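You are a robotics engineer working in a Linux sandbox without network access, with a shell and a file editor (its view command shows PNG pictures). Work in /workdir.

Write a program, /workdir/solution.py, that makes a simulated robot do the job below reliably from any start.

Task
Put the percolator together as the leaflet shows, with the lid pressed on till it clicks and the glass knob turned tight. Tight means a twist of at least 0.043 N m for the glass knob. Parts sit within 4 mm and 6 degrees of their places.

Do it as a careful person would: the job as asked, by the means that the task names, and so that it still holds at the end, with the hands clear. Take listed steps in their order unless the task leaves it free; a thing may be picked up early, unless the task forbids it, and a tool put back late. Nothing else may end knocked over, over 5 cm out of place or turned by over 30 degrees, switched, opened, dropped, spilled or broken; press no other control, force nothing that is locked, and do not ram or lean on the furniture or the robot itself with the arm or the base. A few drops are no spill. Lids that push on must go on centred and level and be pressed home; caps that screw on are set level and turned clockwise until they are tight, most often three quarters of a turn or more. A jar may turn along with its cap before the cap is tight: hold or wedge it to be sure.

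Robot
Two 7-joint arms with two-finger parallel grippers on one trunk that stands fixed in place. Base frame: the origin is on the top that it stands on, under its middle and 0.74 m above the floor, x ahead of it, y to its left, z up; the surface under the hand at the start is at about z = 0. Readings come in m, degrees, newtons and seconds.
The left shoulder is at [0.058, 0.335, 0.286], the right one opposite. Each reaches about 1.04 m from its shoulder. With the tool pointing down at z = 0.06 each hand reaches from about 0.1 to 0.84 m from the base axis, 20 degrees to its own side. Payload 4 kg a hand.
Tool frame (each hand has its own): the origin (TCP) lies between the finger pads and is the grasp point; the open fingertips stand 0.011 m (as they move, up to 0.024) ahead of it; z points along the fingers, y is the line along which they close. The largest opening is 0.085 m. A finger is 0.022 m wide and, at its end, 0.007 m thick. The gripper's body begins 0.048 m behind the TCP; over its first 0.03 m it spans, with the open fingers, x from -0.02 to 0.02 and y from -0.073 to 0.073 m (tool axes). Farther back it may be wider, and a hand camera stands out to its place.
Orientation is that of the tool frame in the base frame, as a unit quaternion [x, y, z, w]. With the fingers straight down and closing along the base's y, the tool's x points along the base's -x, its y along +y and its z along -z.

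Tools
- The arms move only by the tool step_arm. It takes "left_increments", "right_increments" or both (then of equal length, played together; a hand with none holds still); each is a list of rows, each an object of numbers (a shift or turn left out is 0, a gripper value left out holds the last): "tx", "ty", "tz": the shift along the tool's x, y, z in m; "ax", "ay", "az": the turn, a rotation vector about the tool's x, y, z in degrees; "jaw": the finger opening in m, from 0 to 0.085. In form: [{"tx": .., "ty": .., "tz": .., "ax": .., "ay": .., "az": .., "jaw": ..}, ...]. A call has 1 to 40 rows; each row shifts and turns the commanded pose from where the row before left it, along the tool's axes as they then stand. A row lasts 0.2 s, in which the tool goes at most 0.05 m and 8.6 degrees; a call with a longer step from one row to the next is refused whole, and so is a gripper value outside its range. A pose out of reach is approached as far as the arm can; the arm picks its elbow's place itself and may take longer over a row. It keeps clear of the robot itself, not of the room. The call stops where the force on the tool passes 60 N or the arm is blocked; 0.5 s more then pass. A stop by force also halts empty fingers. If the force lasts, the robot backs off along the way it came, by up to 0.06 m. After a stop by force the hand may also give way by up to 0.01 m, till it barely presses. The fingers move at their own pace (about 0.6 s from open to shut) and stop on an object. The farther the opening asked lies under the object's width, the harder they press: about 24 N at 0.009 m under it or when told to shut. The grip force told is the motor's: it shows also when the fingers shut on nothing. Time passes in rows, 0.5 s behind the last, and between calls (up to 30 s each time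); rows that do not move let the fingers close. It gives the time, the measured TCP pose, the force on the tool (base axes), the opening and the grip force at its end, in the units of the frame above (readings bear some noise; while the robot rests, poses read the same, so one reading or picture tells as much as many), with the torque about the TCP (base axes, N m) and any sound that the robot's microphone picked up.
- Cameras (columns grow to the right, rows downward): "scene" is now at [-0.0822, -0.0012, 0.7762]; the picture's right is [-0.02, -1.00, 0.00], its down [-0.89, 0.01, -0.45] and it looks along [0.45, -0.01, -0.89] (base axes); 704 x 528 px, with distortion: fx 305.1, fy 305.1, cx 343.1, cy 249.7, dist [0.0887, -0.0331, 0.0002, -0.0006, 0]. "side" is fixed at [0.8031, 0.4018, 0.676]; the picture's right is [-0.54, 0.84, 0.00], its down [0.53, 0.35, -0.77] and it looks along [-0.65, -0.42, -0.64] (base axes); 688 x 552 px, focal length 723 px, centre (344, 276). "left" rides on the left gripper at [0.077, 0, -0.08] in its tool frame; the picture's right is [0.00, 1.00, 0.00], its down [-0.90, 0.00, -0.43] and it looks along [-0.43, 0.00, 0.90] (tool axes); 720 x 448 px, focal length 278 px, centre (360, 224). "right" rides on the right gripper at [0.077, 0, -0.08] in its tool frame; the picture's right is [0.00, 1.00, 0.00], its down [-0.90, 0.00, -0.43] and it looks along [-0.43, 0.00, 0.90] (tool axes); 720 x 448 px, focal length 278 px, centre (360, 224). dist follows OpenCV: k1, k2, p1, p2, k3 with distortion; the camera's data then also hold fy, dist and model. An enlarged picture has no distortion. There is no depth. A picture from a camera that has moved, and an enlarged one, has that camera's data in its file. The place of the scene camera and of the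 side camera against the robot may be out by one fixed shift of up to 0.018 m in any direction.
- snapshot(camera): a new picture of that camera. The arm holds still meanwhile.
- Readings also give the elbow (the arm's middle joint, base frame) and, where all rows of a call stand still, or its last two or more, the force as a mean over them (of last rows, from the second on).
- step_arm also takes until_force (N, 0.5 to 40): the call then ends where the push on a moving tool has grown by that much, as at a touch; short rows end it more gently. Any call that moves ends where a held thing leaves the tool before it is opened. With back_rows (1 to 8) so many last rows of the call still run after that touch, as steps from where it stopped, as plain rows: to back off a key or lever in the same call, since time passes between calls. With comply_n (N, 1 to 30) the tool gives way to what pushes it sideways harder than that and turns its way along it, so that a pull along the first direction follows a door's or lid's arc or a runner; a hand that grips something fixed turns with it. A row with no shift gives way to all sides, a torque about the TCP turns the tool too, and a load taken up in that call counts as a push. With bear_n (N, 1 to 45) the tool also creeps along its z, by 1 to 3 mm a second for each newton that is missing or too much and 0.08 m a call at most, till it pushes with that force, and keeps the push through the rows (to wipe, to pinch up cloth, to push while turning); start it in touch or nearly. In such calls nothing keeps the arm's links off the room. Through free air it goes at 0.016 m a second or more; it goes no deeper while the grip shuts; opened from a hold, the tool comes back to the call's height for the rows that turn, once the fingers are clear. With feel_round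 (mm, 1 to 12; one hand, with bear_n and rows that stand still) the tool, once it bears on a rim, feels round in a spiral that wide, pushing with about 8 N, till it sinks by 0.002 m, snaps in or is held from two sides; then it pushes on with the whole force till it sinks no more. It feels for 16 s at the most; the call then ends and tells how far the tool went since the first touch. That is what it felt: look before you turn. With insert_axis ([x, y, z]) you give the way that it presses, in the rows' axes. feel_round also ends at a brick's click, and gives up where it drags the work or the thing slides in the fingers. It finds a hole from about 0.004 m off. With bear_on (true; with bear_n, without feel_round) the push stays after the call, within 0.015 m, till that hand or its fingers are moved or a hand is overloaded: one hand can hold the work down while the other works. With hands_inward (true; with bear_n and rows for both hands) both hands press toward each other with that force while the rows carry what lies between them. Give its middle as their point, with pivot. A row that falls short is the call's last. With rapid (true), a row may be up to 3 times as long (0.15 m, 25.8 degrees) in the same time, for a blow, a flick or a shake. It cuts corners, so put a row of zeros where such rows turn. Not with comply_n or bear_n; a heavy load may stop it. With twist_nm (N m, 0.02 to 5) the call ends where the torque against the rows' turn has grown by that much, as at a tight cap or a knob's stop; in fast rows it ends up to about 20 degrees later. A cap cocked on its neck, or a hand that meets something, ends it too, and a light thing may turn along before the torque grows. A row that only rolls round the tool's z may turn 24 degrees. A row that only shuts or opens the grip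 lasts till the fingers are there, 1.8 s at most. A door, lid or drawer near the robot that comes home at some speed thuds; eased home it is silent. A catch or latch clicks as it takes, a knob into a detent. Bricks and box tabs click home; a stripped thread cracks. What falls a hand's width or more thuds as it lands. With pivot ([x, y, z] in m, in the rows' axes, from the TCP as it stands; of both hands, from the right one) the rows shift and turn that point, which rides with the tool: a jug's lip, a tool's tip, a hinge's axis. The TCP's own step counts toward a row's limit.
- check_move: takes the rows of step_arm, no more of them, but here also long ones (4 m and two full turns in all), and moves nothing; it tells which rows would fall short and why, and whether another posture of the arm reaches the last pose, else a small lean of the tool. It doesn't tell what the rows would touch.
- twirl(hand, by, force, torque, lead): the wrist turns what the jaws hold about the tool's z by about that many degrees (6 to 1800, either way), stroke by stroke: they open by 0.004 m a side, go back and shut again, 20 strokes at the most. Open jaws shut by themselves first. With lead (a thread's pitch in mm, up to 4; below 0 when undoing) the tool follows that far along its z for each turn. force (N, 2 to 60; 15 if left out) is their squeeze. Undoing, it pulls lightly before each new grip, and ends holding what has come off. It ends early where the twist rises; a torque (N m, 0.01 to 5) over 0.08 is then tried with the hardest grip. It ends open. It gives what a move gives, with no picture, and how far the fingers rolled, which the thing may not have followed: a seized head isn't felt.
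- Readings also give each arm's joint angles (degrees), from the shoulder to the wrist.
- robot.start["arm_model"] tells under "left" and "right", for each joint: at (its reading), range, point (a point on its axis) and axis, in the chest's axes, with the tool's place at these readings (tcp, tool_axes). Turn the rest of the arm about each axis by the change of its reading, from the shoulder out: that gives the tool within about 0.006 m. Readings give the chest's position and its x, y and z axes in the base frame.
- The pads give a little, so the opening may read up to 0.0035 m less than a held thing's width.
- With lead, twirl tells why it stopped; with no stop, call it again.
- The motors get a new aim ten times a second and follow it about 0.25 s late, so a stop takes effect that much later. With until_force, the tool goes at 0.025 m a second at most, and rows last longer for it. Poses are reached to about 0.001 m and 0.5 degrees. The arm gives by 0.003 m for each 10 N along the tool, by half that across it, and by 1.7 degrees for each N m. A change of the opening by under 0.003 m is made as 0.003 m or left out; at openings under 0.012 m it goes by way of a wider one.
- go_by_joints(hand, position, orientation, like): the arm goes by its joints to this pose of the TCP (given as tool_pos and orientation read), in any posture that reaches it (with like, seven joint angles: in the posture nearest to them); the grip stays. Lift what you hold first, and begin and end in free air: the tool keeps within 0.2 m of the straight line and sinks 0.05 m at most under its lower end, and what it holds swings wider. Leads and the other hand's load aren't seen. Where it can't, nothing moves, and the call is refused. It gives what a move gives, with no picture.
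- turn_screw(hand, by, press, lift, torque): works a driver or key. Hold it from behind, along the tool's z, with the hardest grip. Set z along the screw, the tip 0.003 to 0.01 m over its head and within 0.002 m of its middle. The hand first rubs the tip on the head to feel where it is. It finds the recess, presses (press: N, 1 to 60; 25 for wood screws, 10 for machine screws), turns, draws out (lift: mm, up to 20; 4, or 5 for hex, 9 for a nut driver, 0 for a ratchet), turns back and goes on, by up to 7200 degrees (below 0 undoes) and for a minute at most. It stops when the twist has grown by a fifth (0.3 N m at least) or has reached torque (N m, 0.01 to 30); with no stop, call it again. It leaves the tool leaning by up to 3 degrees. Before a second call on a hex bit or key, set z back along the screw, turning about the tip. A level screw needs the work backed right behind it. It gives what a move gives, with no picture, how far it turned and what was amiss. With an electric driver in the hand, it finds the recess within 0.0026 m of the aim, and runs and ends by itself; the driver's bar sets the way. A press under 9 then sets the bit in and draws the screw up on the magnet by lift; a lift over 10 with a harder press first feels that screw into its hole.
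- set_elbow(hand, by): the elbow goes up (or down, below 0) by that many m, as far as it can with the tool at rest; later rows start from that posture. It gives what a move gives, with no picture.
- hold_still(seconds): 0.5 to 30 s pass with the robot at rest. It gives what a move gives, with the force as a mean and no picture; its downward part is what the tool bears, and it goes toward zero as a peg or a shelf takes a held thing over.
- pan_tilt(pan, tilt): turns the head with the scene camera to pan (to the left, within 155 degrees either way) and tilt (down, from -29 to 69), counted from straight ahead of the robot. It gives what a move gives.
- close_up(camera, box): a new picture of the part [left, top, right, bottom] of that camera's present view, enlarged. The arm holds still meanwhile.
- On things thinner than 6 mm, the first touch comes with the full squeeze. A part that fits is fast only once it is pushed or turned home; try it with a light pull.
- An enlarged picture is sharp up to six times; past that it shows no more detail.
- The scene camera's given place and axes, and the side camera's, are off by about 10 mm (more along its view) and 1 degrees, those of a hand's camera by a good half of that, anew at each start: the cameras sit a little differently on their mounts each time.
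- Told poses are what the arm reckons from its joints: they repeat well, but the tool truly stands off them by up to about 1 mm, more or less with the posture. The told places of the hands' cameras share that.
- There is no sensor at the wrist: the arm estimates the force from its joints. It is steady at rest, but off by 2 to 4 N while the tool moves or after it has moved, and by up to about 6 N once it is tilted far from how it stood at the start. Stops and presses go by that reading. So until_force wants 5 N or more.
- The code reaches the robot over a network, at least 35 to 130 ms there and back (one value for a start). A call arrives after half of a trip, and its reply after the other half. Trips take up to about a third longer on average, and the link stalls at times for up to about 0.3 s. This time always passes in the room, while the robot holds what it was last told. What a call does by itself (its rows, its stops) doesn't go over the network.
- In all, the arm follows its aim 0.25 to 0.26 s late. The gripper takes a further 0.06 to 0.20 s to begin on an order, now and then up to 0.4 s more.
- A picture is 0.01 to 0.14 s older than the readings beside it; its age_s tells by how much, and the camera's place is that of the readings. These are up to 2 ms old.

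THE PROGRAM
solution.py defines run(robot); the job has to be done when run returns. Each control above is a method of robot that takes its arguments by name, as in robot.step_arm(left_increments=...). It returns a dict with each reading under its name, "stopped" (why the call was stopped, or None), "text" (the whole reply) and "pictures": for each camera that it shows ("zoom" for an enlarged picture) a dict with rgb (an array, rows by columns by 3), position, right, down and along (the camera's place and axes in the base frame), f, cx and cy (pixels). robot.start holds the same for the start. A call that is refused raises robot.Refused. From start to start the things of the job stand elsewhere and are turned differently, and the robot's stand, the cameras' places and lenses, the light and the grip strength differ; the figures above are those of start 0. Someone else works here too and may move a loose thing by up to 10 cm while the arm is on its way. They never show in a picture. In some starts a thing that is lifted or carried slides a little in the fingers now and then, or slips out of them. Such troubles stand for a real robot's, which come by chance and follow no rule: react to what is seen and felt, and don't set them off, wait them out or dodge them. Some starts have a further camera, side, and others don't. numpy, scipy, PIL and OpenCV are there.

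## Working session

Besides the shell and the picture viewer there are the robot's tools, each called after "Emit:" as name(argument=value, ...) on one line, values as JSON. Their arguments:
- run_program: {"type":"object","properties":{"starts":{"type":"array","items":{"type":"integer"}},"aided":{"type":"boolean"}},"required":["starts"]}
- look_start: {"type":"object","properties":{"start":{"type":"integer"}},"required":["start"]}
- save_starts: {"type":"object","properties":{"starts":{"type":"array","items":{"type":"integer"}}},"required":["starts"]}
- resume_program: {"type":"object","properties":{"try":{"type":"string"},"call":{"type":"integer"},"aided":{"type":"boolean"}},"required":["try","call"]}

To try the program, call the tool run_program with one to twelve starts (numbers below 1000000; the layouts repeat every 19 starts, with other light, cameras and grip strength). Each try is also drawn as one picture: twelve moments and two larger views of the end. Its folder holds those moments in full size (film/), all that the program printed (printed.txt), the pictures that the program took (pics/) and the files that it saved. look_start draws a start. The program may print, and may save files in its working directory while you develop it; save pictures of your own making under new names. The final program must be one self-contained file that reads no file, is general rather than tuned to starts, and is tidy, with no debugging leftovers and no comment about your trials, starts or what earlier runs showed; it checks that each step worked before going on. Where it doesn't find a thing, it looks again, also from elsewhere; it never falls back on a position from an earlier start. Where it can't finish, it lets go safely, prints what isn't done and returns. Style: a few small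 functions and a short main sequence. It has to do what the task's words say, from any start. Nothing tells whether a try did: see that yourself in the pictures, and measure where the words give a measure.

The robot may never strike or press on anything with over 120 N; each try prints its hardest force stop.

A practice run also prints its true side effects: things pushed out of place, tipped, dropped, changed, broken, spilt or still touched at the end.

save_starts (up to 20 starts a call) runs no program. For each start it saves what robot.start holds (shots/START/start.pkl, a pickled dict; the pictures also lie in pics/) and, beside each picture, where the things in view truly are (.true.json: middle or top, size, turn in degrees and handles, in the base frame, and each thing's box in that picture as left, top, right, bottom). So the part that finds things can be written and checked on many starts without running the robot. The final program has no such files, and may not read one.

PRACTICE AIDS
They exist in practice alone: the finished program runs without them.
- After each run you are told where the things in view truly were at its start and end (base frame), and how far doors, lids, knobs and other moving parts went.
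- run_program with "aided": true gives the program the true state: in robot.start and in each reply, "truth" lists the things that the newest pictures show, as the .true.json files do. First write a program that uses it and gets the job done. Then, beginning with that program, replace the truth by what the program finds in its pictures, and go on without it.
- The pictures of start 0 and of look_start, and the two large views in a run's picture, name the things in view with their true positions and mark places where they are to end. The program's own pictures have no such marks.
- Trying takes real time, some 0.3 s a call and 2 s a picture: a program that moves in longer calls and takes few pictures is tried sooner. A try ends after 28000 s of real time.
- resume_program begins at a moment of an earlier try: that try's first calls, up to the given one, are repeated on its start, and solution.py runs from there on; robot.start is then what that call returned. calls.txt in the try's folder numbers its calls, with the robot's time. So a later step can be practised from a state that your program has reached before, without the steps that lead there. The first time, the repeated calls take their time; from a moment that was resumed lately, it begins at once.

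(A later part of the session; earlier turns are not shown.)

```bash
cd /workdir; echo == 10; cut -c1-170 runs/019_start10/dev.txt | grep -v 'NOTE.*force' | head -48; echo == 0;  cut -c1-200 runs/019_start0/dev.txt | grep -v 'NOTE.*force' | sed -n '/put_in (.filter/,$p' | head -50
```

```text
== 10
## prepare () call 0 t 0 pic 0
 survey[7] 
      leaflet m0.97 [626.4, 25.0, 21.2] t1.4
      pot m0.00 [348.6, 37.1, 14.2] t0.0 err[15.1, -4.2, 13.7] tt0
      fittings m0.65 [348.6, 37.1, 14.2] t0.0
 calibrate[13] left [-2.0, 0.4, -5.9] [-0.45, -0.12, 0.24] res 0.56 pot m0.00 [334.0, 40.3, 0.0] t0.0 err[0.5, -1.0, -0.5] tt0
the views of the pot do not agree
## prepare () call 40 t 72 pic 19
 survey[26] 
      leaflet m0.97 [626.4, 25.0, 21.2] t1.4
      fittings m0.64 [348.8, 37.1, 13.7] t0.0
      pot m0.00 [348.8, 37.1, 13.7] t0.0 err[15.3, -4.2, 13.2] tt0
 calibrate[32] left [-1.7, 0.7, -5.5] [-0.35, -0.14, 0.45] res 0.39 pot m0.00 [334.0, 40.2, 0.0] t0.0 err[0.5, -1.1, -0.5] tt0
the views of the pot do not agree
## prepare () call 80 t 136 pic 38
 survey[45] 
      leaflet m0.97 [626.4, 25.0, 21.2] t1.4
      fittings m0.65 [348.7, 37.1, 13.8] t0.0
      pot m0.00 [348.7, 37.1, 13.8] t0.0 err[15.2, -4.2, 13.3] tt0
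 calibrate[51] left [-2.2, 0.4, -5.7] [-0.43, -0.04, 0.13] res 0.43 pot m0.00 [334.1, 40.2, 0.0] t0.0 err[0.6, -1.1, -0.5] tt0
 calibrate[57] right [0.1, 0.0, 5.5] [0.1, -0.34, 0.16] res 1.25 pot m0.00 [333.9, 40.8, 0.0] t0.0 err[0.4, -0.5, -0.5] tt0
 survey[65] 
      leaflet m0.97 [610.3, 28.3, 7.8] t1.4
      fittings m0.62 [333.9, 40.8, 0.0] t0.0
      pot m0.00 [333.9, 40.8, 0.0] t0.0 err[0.4, -0.5, -0.5] tt0
      basket m0.74 [424.2, 207.8, 7.4] t1.6 err[5.5, 0.6, -0.6] tt0
      lid m0.70 [241.0, -347.9, 5.1] t0.9 err[-2.0, 3.9, -1.9] tt8
      filter m0.92 [261.6, 360.0, 3.6] t1.9 err[6.4, 2.8, -4.4] tt0
      spreader m0.85 [298.3, -122.6, 3.3] t1.9 err[2.1, 0.3, -4.7] tt0
      stem m0.76 [398.9, 346.1, 5.1] t2.0 err[6.7, 2.1, -3.0] tt0
      knob m0.66 [172.8, -42.3, 27.2] t180.0 err[1.8, 1.7, -4.4] tt180
 prepare[65] drift [-16.1, 3.3, -13.3]
## put_in ('stem',) call 131 t 209 pic 66
 choose[65] left grasp [-4.0, 2.0, 1.0] goal [334.0, 41.0, 143.0] [-30.0, 0.0, -0.0] pot True
 inspect[67] stem m0.77 [389.6, 341.8, 8.6] t0.3 err[-0.2, -0.9, 0.6] tt0
 choose[67] left grasp [1.0, -0.0, -0.0] goal [334.0, 41.0, 143.0] [-30.0, 0.0, -0.0] pot True
 grip[68] stem m0.77 [389.8, 341.9, 9.1] t0.3 err[0.1, -0.9, 1.1] tt0 w 0.0089 off [-0.4, -0.2, -0.3]
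 check_grip[70] shift [0.3, 0.0, -0.8] turn 0.4 stem m0.79 [293.2, 64.4, 153.6] t0.1 err[0.2, -0.5, 1.6] tt0
 sight[70] [332.1, 39.1, 129.0] rel pot [-0.0, 0.0] m0.97 err[-1.4, -2.2, -0.5] tt0
 lower[70] off [1.4, 1.8, 40.3] foot 42.3 F [-2.7, -0.6, -1.1]
 check_grip[72] shift [0.2, 1.1, -0.4] turn 0.0 stem m0.76 [289.6, 64.0, 153.2] t0.1 err[0.5, -1.0, 1.2] tt1
 sight[72] [332.3, 41.3, 129.0] rel pot [0.0, -0.0] m0.97 err[-1.2, 0.0, -0.5] tt0
 lower[72] off [0.4, 1.4, 24.9] foot 26.9 F [-2.6, -0.7, -0.9]
 check_grip[74] shift [0.1, -0.4, 0.2] turn 0.0 stem m0.78 [289.4, 67.3, 153.7] t0.3 err[-0.3, -0.9, 1.7] tt0
 sight[74] [332.8, 39.8, 129.0] rel pot [0.0, 0.0] m0.97 err[-0.7, -1.6, -0.5] tt0
 lower[74] off [0.7, 1.5, 24.9] foot 26.9 F [-2.5, -0.6, -0.9]
 check_grip[76] shift [0.4, 0.2, -0.0] turn 0.1 stem m0.78 [290.2, 65.6, 153.3] t0.3 err[-0.2, -0.5, 1.3] tt1
 sight[76] [332.9, 40.2, 129.0] rel pot [-0.0, 0.0] m0.97 err[-0.6, -1.1, -0.5] tt0
== 0
## put_in ('filter',) call 131 t 210 pic 54
 choose[53] right grasp [-28.0, -0.0, 0.0] goal [287.0, 14.0, 126.0] [90.0, 0.0, -0.0] pot True
 inspect[55] filter m0.89 [212.9, 330.6, 7.5] t0.4 err[-0.1, 1.6, -0.5] tt0
 choose[55] right grasp [111.0, 0.0, -0.0] goal [287.0, 14.0, 126.0] [90.0, 0.0, -0.0] pot True
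the right arm fell short
## put_in ('filter',) call 141 t 234 pic 56
 choose[55] right grasp [-54.0, 0.0, 0.0] goal [287.0, 14.0, 126.0] [90.0, 0.0, -0.0] pot True
 inspect[57] filter m0.87 [212.9, 330.2, 7.0] t0.2 err[-0.2, 1.2, -1.0] tt0
 choose[57] right grasp [-52.0, 0.0, 0.0] goal [287.0, 14.0, 126.0] [90.0, 0.0, -0.0] pot True
 grip[58] filter m0.84 [213.0, 329.6, 8.5] t0.2 err[0.0, 0.6, 0.5] tt0 w 0.0221 off [-0.4, 0.4, 0.2]
the right arm fell short
   [162] NOTE ['heard: thud', 'stopped in row 3 (right hand): the held thing left the tool; the commanded pose is now the']
the filter left the fingers
## put_in ('filter',) call 164 t 262 pic 59
 in_place[61] NO rel [0.6, 3.8, -0.2] ev [0.02, 0.11] filter m0.16 [286.8, 18.8, 69.8] t0.7 err[69.9, -254.3, 61.8] tt180
 survey[68] 
      leaflet m0.97 [558.5, 14.4, -2.6] t1.0
      pot m0.00 [286.2, 14.9, 0.0] t0.0 err[-1.2, 1.5, -0.5] tt0
      fittings m0.70 [286.2, 14.9, 0.0] t0.0
      lid m0.64 [373.2, -324.7, 4.5] t2.1 err[-1.3, 2.3, -3.5] tt10
      filter m0.72 [211.8, 270.6, 28.4] t155.6 err[-4.3, 0.8, 5.1] tt180
      spreader m0.78 [209.1, -248.5, 9.7] t0.7 err[0.1, 0.4, 1.7] tt0
      knob m0.49 [172.5, -324.3, 29.1] t122.0 err[2.6, -1.7, -3.1] tt0
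 choose[68] NONE
 inspect[70] filter m0.68 [218.1, 272.1, 23.1] t153.6 err[-2.1, 0.7, -0.0] tt180
 choose[70] NONE
no hand can take the filter as it lies
## put_in ('filter',) call 185 t 312 pic 71
 choose[70] NONE
 inspect[72] filter m0.68 [218.1, 272.1, 23.4] t153.4 err[-2.1, 0.7, 0.2] tt180
 choose[72] NONE
no hand can take the filter as it lies
Not done: put in the filter, put in the spreader, put in the lid, press the lid home, put in the knob, turn the knob tight
calls 189 t 328.0
```

```bash
cd /workdir; echo == 1; cut -c1-170 runs/019_start1/dev.txt | grep -v 'NOTE.*force' | grep -E 'knob|filter|follow' | head -40
```

```text
== 1
      filter m0.91 [211.8, 316.4, 1.8] t0.2 err[5.8, 2.4, -6.2] tt0
      knob m0.44 [162.0, -357.1, 29.7] t122.0 err[-2.5, -1.0, -2.6] tt0
## put_in ('filter',) call 133 t 222 pic 54
 inspect[55] filter m0.87 [205.2, 314.2, 7.0] t0.9 err[-0.7, 0.1, -1.0] tt0
the fingers missed the filter
## put_in ('filter',) call 144 t 239 pic 57
 inspect[58] filter m0.85 [252.1, 240.8, 7.5] t0.2 err[0.2, -0.3, -0.5] tt0
 inspect[60] filter m0.83 [252.4, 240.8, 7.6] t0.7 err[0.5, -0.2, -0.4] tt0
 grip[61] filter m0.83 [252.4, 241.2, 9.1] t0.5 err[0.5, 0.2, 1.1] tt0 w 0.0221 off [0.4, 0.1, 0.8]
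 check_grip[63] shift [0.0, 0.7, 0.6] turn 0.6 filter m0.83 [303.8, -69.9, 170.3] t0.6 err[0.7, 0.1, 0.3] tt1
 in_place[66] ok rel [0.4, 1.5, 1.2] ev [0.72, 0.8] filter m0.74 [304.1, -14.9, 71.2] t0.4 err[0.0, 0.1, 1.2] tt0
## put_in ('knob',) call 248 t 389 pic 87
the knob is not where it was seen
## put_in ('knob',) call 253 t 395 pic 89
the knob is nowhere to be seen
## put_in ('knob',) call 279 t 438 pic 104
the knob is nowhere to be seen
## put_in ('knob',) call 304 t 481 pic 119
the knob is nowhere to be seen
## put_in ('knob',) call 329 t 525 pic 134
the knob is nowhere to be seen
Not done: put in the knob, turn the knob tight
```

```bash
cd /workdir && ls && wc -l src/*.py dev/*.py && cat src/a_shapes.py src/b_vision.py
```

```text
dev
pics
runs
shots
solution.py
src
start0
w
   211 src/a_shapes.py
   204 src/b_vision.py
   101 src/c_search.py
   149 src/d_arm.py
   117 src/e_plan.py
   374 src/f_task.py
    44 dev/cal0.py
    22 dev/cal1.py
     7 dev/ed.py
    16 dev/hb.py
    85 dev/hooks.py
    68 dev/lib.py
    31 dev/prof.py
    50 dev/prof2.py
    17 dev/sets.py
     8 dev/t1.py
    15 dev/t_crop.py
    30 dev/t_cue.py
    19 dev/t_fit.py
    16 dev/t_h.py
    26 dev/t_halo.py
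    10 dev/t_k.py
    12 dev/t_leaf.py
    26 dev/t_plan.py
    25 dev/t_scene.py
    19 dev/t_size.py
    23 dev/t_spr.py
     9 dev/t_spr2.py
    18 dev/t_yaw.py
    83 dev/v1.py
    55 dev/x0.py
    79 dev/x1.py
  1969 total
"""Puts the percolator together: pump stem, spring, basket, filter disc, spreader plate, lid, glass knob.

Every part is a body of revolution. It is found by laying its outline over the edges in the pictures,
and the same shapes tell where the hands have room. Lengths are in m and angles in degrees.
"""
from collections import namedtuple
from copy import copy
from functools import lru_cache, partial
from itertools import pairwise, product

import cv2
import numpy as np
from numpy.linalg import inv, norm
from scipy.optimize import least_squares
from scipy.spatial import KDTree
from scipy.spatial.transform import Rotation

# ---------------------------------------------------------------- shapes

# Half sections as (radius, height) in mm, counterclockwise.
SECTIONS = {
    'pot': [(0, 0), (56, 0), (52.55, 129), (49.55, 129), (52.5, 4), (0, 4)],
    'stem': [(0, 0), (27.1, 0), (24.1, 7), (4.4, 13.5), (4.4, 41), (7.5, 41), (7.5, 44), (4.4, 44), (4.4, 138),
             (3.5, 142), (2.6, 142), (2.6, 120), (0, 120)],
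    'tip': [(2.6, 0), (4.3, 0), (4.4, 8), (3.5, 12), (2.6, 12)],
    'spring': [(5.1, 0), (6.6, 0), (6.7, 3.5), (6.75, 7.1), (6.75, 10.6), (6.7, 14.2), (6.6, 17.7), (5.1, 17.7)],
    'basket': [(5.3, 0), (41, 0), (41.3, 47.4), (42.5, 50), (39.9, 50), (38.5, 4), (6.7, 4), (6.7, 49), (5.5, 49)],
    'filter': [(7.8, 0), (36.1, 0), (36.1, 2), (10.7, 2), (10.7, 16), (7.8, 16)],
    'spreader': [(5.5, 0), (43.1, 0), (43.1, 2), (8.6, 2), (8.6, 14), (5.9, 14)],
    'lid': [(11.3, 15), (45.8, 7), (45.8, 0), (48, 0), (49.4, 7), (53.7, 7), (53.7, 9), (14.9, 18), (14.9, 28),
            (11.3, 28)],
    'knob': [(7, 0), (10.2, 0), (10.4, 8), (16.4, 8), (16.4, 24.2), (12, 31.2), (0, 31.2), (0, 28), (7, 24.2)],
}
# Chains of lines in mm, each with its radius: the pot's spout and handle, and the leaflet's sheet, which faces its -x.
WIRES = {
    'fittings': [(0, [(-51, 16, 129), (-74, 0, 129), (-51, -16, 129)]),
                 (7, [(56, 0, 110), (86, 0, 110), (96, 0, 103), (99, 0, 88), (99, 0, 66), (88, 0, 34)])],
    'leaflet': [(0, [(-96, -210, 3), (-96, 210, 3), (57, 210, 265), (57, -210, 265), (-96, -210, 3)])],
}
# The tilts at which a part can lie on the table.
RESTS = {'stem': [0, 99], 'spring': [0, 90], 'basket': [0, 88, 180], 'filter': [0, 152], 'spreader': [0, 161],
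         'lid': [0, 154], 'knob': [0, 90, 122, 180]}
UP = np.array([0., 0., 1.])
STAR = np.vstack([np.eye(3), -np.eye(3)])


def unit(v):
    return v / (norm(v, axis=-1, keepdims=True) + 1e-12)


def pose(place=(0, 0, 0), yaw=0., pitch=0., roll=0.):
    matrix = np.eye(4)
    matrix[:3, :3] = Rotation.from_euler('ZYX', [yaw, pitch, roll], degrees=True).as_matrix()
    matrix[:3, 3] = place
    return matrix


def nudge(change):
    """The pose for a shift (m) and a rotation vector (radians)."""
    matrix = np.eye(4)
    matrix[:3, :3], matrix[:3, 3] = cv2.Rodrigues(np.array(change[3:], float))[0], change[:3]
    return matrix


def carry(matrix, points):
    return np.asarray(points) @ matrix[:3, :3].T + matrix[:3, 3]


def heading(v):
    return np.degrees(np.arctan2(v[1], v[0]))


def wrap(degrees):
    return (degrees + 180) % 360 - 180


def angle(a, b):
    return np.degrees(np.arccos(np.clip(unit(a) @ unit(b), -1, 1)))


def along(corners, gap):
    """Points on a chain of straight lines, and the lines' directions there."""
    rows = [np.r_[a + t * (b - a), unit(b - a)] for a, b in pairwise(corners)
            for n in [int(norm(b - a) / gap) + 1] for t in (np.arange(n) + .5) / n]
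    return np.hsplit(np.array(rows), 2)


def ring(radius, height, count):
    a = np.linspace(0, 2 * np.pi, count, endpoint=False)
    return np.c_[radius * np.cos(a), radius * np.sin(a), height + 0 * a], np.c_[-np.sin(a), np.cos(a), 0 * a]


@lru_cache
def distance_table(name):
    """Signed distance to the section at 4 cells a mm, by height (from -50 mm) and radius."""
    solid = np.zeros((1000, 800), np.uint8)
    for side in (1, -1):
        corners = (np.array(SECTIONS[name]) * [side, 1] + [100, 50]) * 4
        cv2.fillPoly(solid, [np.round(corners * 16).astype(np.int32)], 1, shift=4)
    table = cv2.distanceTransform(1 - solid, cv2.DIST_L2, 5) - cv2.distanceTransform(solid, cv2.DIST_L2, 5)
    return (table[:, 400:] + 1) / 4000


@lru_cache
def shape(name):
    """A thing's section and wires, in m."""
    return (np.reshape(SECTIONS.get(name, []), (-1, 2)) / 1000,
            [(radius / 1000, np.array(corners) / 1000) for radius, corners in WIRES.get(name, [])])


@lru_cache
def skin(name):
    """Points all over a thing's surface."""
    section, wires = shape(name)
    if name == 'leaflet':
        side = along(np.vstack([wires[0][1][1:3], (0.096, 0, 0.003)]) * [1, 0, 1], 0.012)[0]
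        return np.vstack([side + [0, y, 0] for y in np.linspace(-0.21, 0.21, 36)])
    if wires:
        return np.vstack([along(corners, 0.004)[0] + radius * way for radius, corners in wires for way in STAR])
    steps = along(np.vstack([section, section[0]]), 0.008)[0]
    return np.vstack([ring(r, h, int(r / 0.001) + 6)[0] for r, h in np.vstack([section, steps])])


class Thing:
    """A named shape at a pose. Its z is its axis, from the middle of its foot upward."""

    def __init__(self, name, at=np.eye(4), match=0.):
        self.name, self.at, self.match = name, at, match
        self.section, self.wires = shape(name)
        extent = [*self.section] + [(norm(corner[:2]), corner[2]) for _, corners in self.wires for corner in corners]
        self.radius, self.height = np.max(extent, 0)
        self.size = np.hypot(self.radius, self.height / 2)
        self.foot, self.axis = at[:3, 3], at[:3, 2]
        self.middle, self.top = self.foot + self.axis * self.height / 2, self.foot + self.axis * self.height
        self.tilt = angle(self.axis, UP)

    def moved(self, by):
        return Thing(self.name, by @ self.at, self.match)

    def points(self):
        return carry(self.at, skin(self.name))

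    def pieces(self):
        """Convex sets of points that together make up the thing."""
        rings = [ring(r, h, 24)[0] for r, h in self.section]
        pieces = [np.vstack(pair) for pair in pairwise(rings)]
        pieces += [np.vstack(corners + 1.3 * radius * STAR[:, None]) for radius, corners in self.wires]
        return [carry(self.at, piece) for piece in pieces]

    def distance(self, points):
        local = carry(inv(self.at), points)
        row, column = (local[..., 2] + 0.05) * 4000, np.hypot(local[..., 0], local[..., 1]) * 4000
        i, j = np.clip(row, 0, 999), np.minimum(column, 399)
        return distance_table(self.name)[(i + .5).astype(int), (j + .5).astype(int)] + np.hypot(row - i, column - j) / 4000

    def outline(self, eye, gap):
        """Points and directions, in the thing's own frame, of its edges as seen from the eye."""
        eye, glass, lines = carry(inv(self.at), eye), self.name == 'knob', []
        for radius, corners in self.wires:
            points, ways = along(corners, gap / 2)
            lines += [(points + side * unit(np.cross(ways, eye - points)), ways) for side in {radius, -radius}]
        for (r0, h0), (r, h), (r1, h1) in zip(np.roll(self.section, 1, 0), self.section, np.roll(self.section, -1, 0)):
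            if r > 0 and (glass or (r - r0) * (h1 - h) > (h - h0) * (r1 - r)):
                points, ways = ring(r, h, int(2 * np.pi * (r + 0.2 * self.size) / gap))
                out, up = points[:, :2] @ eye[:2] / r - r, eye[2] - h
                facing = (out * (h - h0) > up * (r - r0)) | (out * (h1 - h) > up * (r1 - r))
                lines.append((points[facing], ways[facing]))
            if abs(h1 - h) > 0.003 and r + r1 > 0 and (glass or h1 > h):
                cosine = (r + (r1 - r) / (h1 - h) * (eye[2] - h)) / norm(eye[:2])
                for side in (1, -1) if abs(cosine) < 1 else ():
                    turn = pose(yaw=heading(eye) + side * np.degrees(np.arccos(cosine)))
                    lines.append(along(carry(turn, [(r, 0, h), (r1, 0, h1)]), gap))
        points, ways = map(np.vstack, zip(*lines))
        shown = ~hidden(points, eye, [Thing(self.name)], 2 * self.size)
        return points[shown], ways[shown]


def hidden(points, eye, solids, depth=0.16):
    """Which of the points the solids hide from the eye."""
    opaque = [solid for solid in solids if len(solid.section) and solid.name != 'knob']
    if not opaque:
        return np.zeros(len(points), bool)
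    rays = points[:, None] + unit(eye - points)[:, None] * np.arange(0.0008, depth, 0.001)[:, None]
    return np.any([solid.distance(rays).min(1) < 0 for solid in opaque], 0)


def fingertip(opening):
    """How far the fingertips stand ahead of the tool's origin."""
    return 0.024 - 9 * (opening / 2 - 0.005) ** 2


class Hand:
    """The gripper, its camera and the wrist as boxes, mirrored in the tool's y."""

    def __init__(self, at, opening):
        self.at = at
        g, t = 500 * opening, 1000 * fingertip(opening)
        self.boxes = np.array([
            [(-11, g, t - 38), (11, g + 7, t)], [(-8, g, t - 40), (8, g + 14, t - 7)],
            [(-19, g, t - 54), (19, g + 19, t - 40)], [(-19, 6, -48), (19, g + 33, t - 52)],
            [(-20, -9, -80), (20, 73, -48)], [(-40, -9, -150), (40, 62, -78)], [(-48, -9, -330), (48, 48, -150)],
            [(30, -9, -120), (98, 20, -84)], [(30, -9, -205), (85, 46, -150)]]) / 1000

    def distance(self, points):
        local = carry(inv(self.at), points)[..., None, :]
        local[..., 1] = abs(local[..., 1])
        return np.maximum(self.boxes[:, 0] - local, local - self.boxes[:, 1]).max(-1).min(-1)

    def pieces(self):
        corners = np.array([list(product(*box.T)) for box in self.boxes])
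        return carry(self.at, np.vstack([corners, corners * [1, -1, 1]]))


# ---------------------------------------------------------------- seeing

FAINT = 1.5e-4  # squared contrast at which an edge counts half
ROUGH = 1e-4  # how far a thing's radius may differ from its shape's


class View:
    """A picture and the place of its camera, put right by the mount's known error."""

    def __init__(self, picture, mount=np.eye(4)):
        self.told = pose(picture['position'])
        self.told[:3, :3] = Rotation.from_matrix(np.c_[picture['right'], picture['down'], picture['along']]).as_matrix()
        self.to_camera = inv(self.told @ mount)
        self.eye = (self.told @ mount)[:3, 3]
        self.f, self.centre = picture['f'], np.array([picture['cx'], picture['cy']]) - 0.5
        self.image = np.sqrt(picture['rgb'].astype(np.float32) / 255 + 0.02)
        self.open, self.fields = np.zeros(self.image.shape[:2], np.uint8), {}
        self.open[4:-4, 4:-4] = 1

    def cover(self, solids):
        """A copy of the view that takes no notice of where these solids show."""
        view = copy(self)
        view.open = self.open.copy()
        for piece in (piece for solid in solids for piece in solid.pieces()):
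            if carry(self.to_camera, piece)[:, 2].min() > 0.01:
                hull = cv2.convexHull(self.project(piece).astype(np.int32))
                cv2.fillConvexPoly(view.open, hull, 0)
                cv2.polylines(view.open, [hull], True, 0, 5)
        return view

    def project(self, points):
        local = carry(self.to_camera, points)
        return local[..., :2] / np.maximum(local[..., 2:], 0.01) * self.f + self.centre

    def pixel(self, point):
        """The size of a pixel at that point."""
        return max(carry(self.to_camera, point)[2], 0.01) / self.f

    def shows(self, points):
        column, row = np.clip(self.project(points), 0, np.array(self.open.shape[::-1]) - 1).astype(int).T
        return self.open[row, column] > 0

    def normals(self, points, ways):
        return unit(self.project(points + 1e-4 * ways) - self.project(points))[:, ::-1] * [1, -1]

    def field(self, blur):
        """Squared contrast, with the edge's direction as a doubled angle, and the same squashed to 0..1."""
        blur = round(max(blur, 1) * 2) / 2
        if blur not in self.fields:
            smooth = cv2.GaussianBlur(self.image, (0, 0), blur)
            smooth += 1.5 * (smooth - smooth.mean(2, keepdims=True))
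            x, y = (cv2.Sobel(smooth, -1, *way, scale=blur / 8) for way in ((1, 0), (0, 1)))
            field = np.dstack([(x * x - y * y).sum(2), (2 * x * y).sum(2)])
            self.fields[blur] = field, field / (norm(field, axis=2, keepdims=True) + FAINT)
        return self.fields[blur]

    def edges(self, points, ways, reach):
        """For each point the edge next to it: its pixel, its normal, its strength (0..1) and its doubt in pixels."""
        size = self.pixel(points.mean(0))
        span, normals = max(reach / size, 1.5), self.normals(points, ways)
        steps = np.linspace(-span, span, 41)
        pixels = self.project(points)[:, None] + normals[:, None] * steps[:, None]
        field = self.field(max(span / 8, 0.00015 / size))[0]
        across = (cv2.remap(field, pixels.astype(np.float32), None, cv2.INTER_CUBIC) * doubled(normals)[:, None]).sum(2)
        peak = (across[:, 1:-1] > across[:, :-2]) & (across[:, 1:-1] >= across[:, 2:])
        contrast = np.sqrt(np.maximum(across[:, 1:-1], 0)) * peak
        best = (contrast / (contrast + 0.03) * np.exp(-1.5 * (steps[1:-1] / span) ** 2)).argmax(1)
        rows = np.arange(len(points))
        squared = contrast[rows, best] ** 2
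        return pixels[rows, best + 1], normals, squared / (squared + FAINT), np.full(len(points), span / 3)

    def agreement(self, points, ways, grain, shifts=np.zeros((1, 3))):
        """For each shift, how well the picture's edges run along these lines: about 0 by chance, 1 at best."""
        field = self.field(grain / self.pixel(points.mean(0)))[1] * self.open[..., None]
        wanted = np.float32(doubled(self.normals(points, ways)).ravel() / len(points))
        points, scores = np.float32(carry(self.to_camera, points)), []
        for moves in np.array_split(np.float32(shifts @ self.to_camera[:3, :3].T), len(shifts) // 5000 + 1):
            x, y, z = (points[:, k] + moves[:, k, None] for k in range(3))
            column, row = (np.float32(self.f) * u / np.maximum(z, 0.01) + np.float32(c) for u, c in zip((x, y), self.centre))
            scores.append(cv2.remap(field, column, row, cv2.INTER_LINEAR).reshape(len(moves), -1) @ wanted)
        return np.concatenate(scores)

    def marks(self, thing, solids=()):
        """The part of a thing's outline that is in plain view, and its share of what the solids leave free."""
        points, ways = thing.outline(self.eye, thing.size / 22)
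        placed = carry(thing.at, points)
        due = ~hidden(placed, self.eye, solids)
        shown = due & self.shows(placed)
        return points[shown], ways[shown], shown.sum() / max(due.sum(), 1)

    def enclosure(self, thing, shifts):
        """For each shift, the agreement along the silhouette and, less so, of the rings inside it, less that just outside."""
        points, ways = thing.outline(self.eye, thing.size / 10)
        points, ways = carry(thing.at, points), ways @ thing.at[:3, :3].T
        pixels = np.float32(self.project(points))
        hull = cv2.convexHull(pixels)
        rim = np.array([cv2.pointPolygonTest(hull, pixel, True) for pixel in pixels.tolist()]) < 1e-4 / self.pixel(thing.middle)
        out = unit(np.cross(ways, self.eye - points))
        out *= np.sign(((points - thing.middle) * out).sum(1, keepdims=True))
        return sum(weight * self.agreement((points + gap * out)[some], ways[some], 0.00015, shifts)
                   for weight, gap, chosen in ((0.7, 0, rim), (0.35, 0, ~rim), (-0.35, 0.0006, rim), (-0.35, 0.0012, rim))
                   for some in [chosen & self.shows(points)] if some.any()) + np.zeros(len(shifts))

    def evidence(self, thing, solids):
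        """The agreement of those of a thing's edges that the solids alone would not show."""
        others = [carry(solid.at, solid.outline(self.eye, 0.001)[0]) for solid in solids]
        others = np.vstack([points[~hidden(points, self.eye, solids)] for points in others])
        points, ways, _ = self.marks(thing, solids)
        points, ways = carry(thing.at, points), ways @ thing.at[:3, :3].T
        own = KDTree(self.project(others)).query(self.project(points))[0] * self.pixel(thing.middle) > 0.0013
        return self.agreement(points[own], ways[own], 0.0003)[0] if own.any() else 0


def doubled(normals):
    return np.c_[normals[:, 0] ** 2 - normals[:, 1] ** 2, 2 * normals[:, 0] * normals[:, 1]]


def fit(thing, views, slack, reach, span=0., solids=(), frame=np.eye(4)):
    """The thing, drawn onto the edges within reach of its outline, with how well it then matches them.

    The slack (three shifts in mm, three turns in degrees) is given in the frame's axes and holds the change back.
    A second edge close by can trap the outline, so the fit also starts from the best shifts within the span.
    """
    seen = [(view, *view.marks(thing, solids)) for view in views]
    seen = [sight for sight in seen if len(sight[1]) > 15]
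    if not seen:
        return Thing(thing.name, thing.at)
    frame = np.c_[frame[:, :3], [*thing.middle, 1]]
    slack = np.r_[np.divide(slack[:3], 1000), np.radians(slack[3:]), ROUGH / thing.radius]
    local = inv(frame) @ thing.at
    if thing.name == 'spring' and views[-1].pixel(thing.middle) < 0.00025 and not solids:
        return fit_coil(thing, views, slack, max(span, 0.003), frame)

    def outlines(change):
        at, swell = frame @ nudge((change * slack)[:6]) @ local, change[6] * slack[6]
        return at, [(view, carry(at, points + swell * (points - UP * thing.height / 2)), ways @ at[:3, :3].T)
                    for view, points, ways, _ in seen]

    def across(change, normals):
        return (np.vstack([view.project(points) for view, points, _ in outlines(change)[1]]) * normals).sum(1)

    def drawn(change):
        for near in np.geomspace(max(reach, 0.0006), 0.0006, 4):
            found = [view.edges(points, ways, near) for view, points, ways in outlines(change)[1]]
            pixels, normals, strength, doubt = map(np.concatenate, zip(*found))
            lie = across(change, normals)
            slope = np.array([across(change + step, normals) - lie for step in 1e-3 * np.eye(7)]) * 1e3 / doubt
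            miss = (lie - (pixels * normals).sum(1)) / doubt
            for _ in range(6):
                weighted = slope * strength / (1 + miss ** 2) / 4
                step = np.linalg.solve(weighted @ slope.T + np.eye(7), weighted @ miss + change)
                change, miss = change - step, miss - step @ slope
        at, lines = outlines(change)
        return Thing(thing.name, at, scores(lines, 0.0003, np.zeros((1, 3)))[0] * min(1, 2 * max(share for *_, share in seen)))

    starts = np.zeros((1, 3))
    if span:
        steps = [np.linspace(-far, far, 2 * min(int(far / 0.0005), 10) + 1) for far in np.minimum(span, 3 * slack[:3])]
        shifts = np.stack(np.meshgrid(*steps), -1).reshape(-1, 3)
        met = scores(outlines(np.zeros(7))[1], max(span / 15, 0.0003), shifts @ frame[:3, :3].T, 150) - 8 * norm(shifts, axis=1)
        starts = np.vstack([starts, peaks(shifts, met, 0.0015, 2)[0]])
    fits = [drawn(np.r_[start / slack[:3].clip(1e-9), np.zeros(4)]) for start in starts]
    return max(fits, key=lambda other: other.match - 5 * norm(other.middle - thing.middle))


def fit_coil(thing, views, slack, span, frame):
    """Seen from close by, the spring is full of edges that would draw an outline astray. So all poses near it are tried."""
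    ray, steps = unit(thing.middle - views[-1].eye), np.arange(-span, span, 0.00025)
    across = unit(np.cross(ray, thing.axis))
    shifts = np.stack(np.meshgrid(steps, steps, np.arange(-0.008, 0.0085, 0.001)), -1).reshape(-1, 3)
    shifts = shifts @ [across, np.cross(ray, across), ray]
    strange = ((shifts @ frame[:3, :3] / slack[:3]) ** 2).sum(1)
    shifts, strange, fits = shifts[strange < 12], strange[strange < 12], []
    for turn in np.arange(-15, 16, 5) if slack[3:6].any() else [0]:
        turned = thing.moved(frame @ nudge(np.r_[0, 0, 0, np.radians(turn) * np.eye(3)[slack[3:6].argmax()]]) @ inv(frame))
        met = np.mean([view.enclosure(turned, shifts) for view in views], 0) - 0.015 * strange - 0.004 * abs(turn)
        fits.append(Thing(thing.name, pose(shifts[met.argmax()]) @ turned.at, met.max()))
    return max(fits, key=lambda other: other.match)


def scores(lines, grain, shifts, most=5000):
    """The agreement over several views, at about so many points in each at most."""
    return np.average([view.agreement(points[some], ways[some], grain, shifts) for view, points, ways in lines
                       for some in [slice(None, None, len(points) // most + 1)]], 0, [len(line[1]) for line in lines])


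def peaks(shifts, met, gap, count):
    """The best shifts that lie this far apart, and their scores."""
    met, chosen = met.copy(), []
    while len(chosen) < count and met.max() > -1:
        chosen.append((shifts[met.argmax()], met.max()))
        met[norm(shifts - chosen[-1][0], axis=1) < gap] = -1
    return list(zip(*chosen))


def scan(view, thing, shifts, grain):
    """The thing at those of the shifts where its outline meets most edges."""
    points, ways = thing.outline(view.eye, thing.size / 8)
    lines = [(view, carry(thing.at, points), ways @ thing.at[:3, :3].T)]
    shifts = shifts[np.argsort(-scores(lines, grain, shifts, 40))[:max(len(shifts) // 30, 50)]]
    return [Thing(thing.name, pose(shift) @ thing.at, score)
            for shift, score in zip(*peaks(shifts, scores(lines, grain, shifts), 2 * grain, 2))]
```

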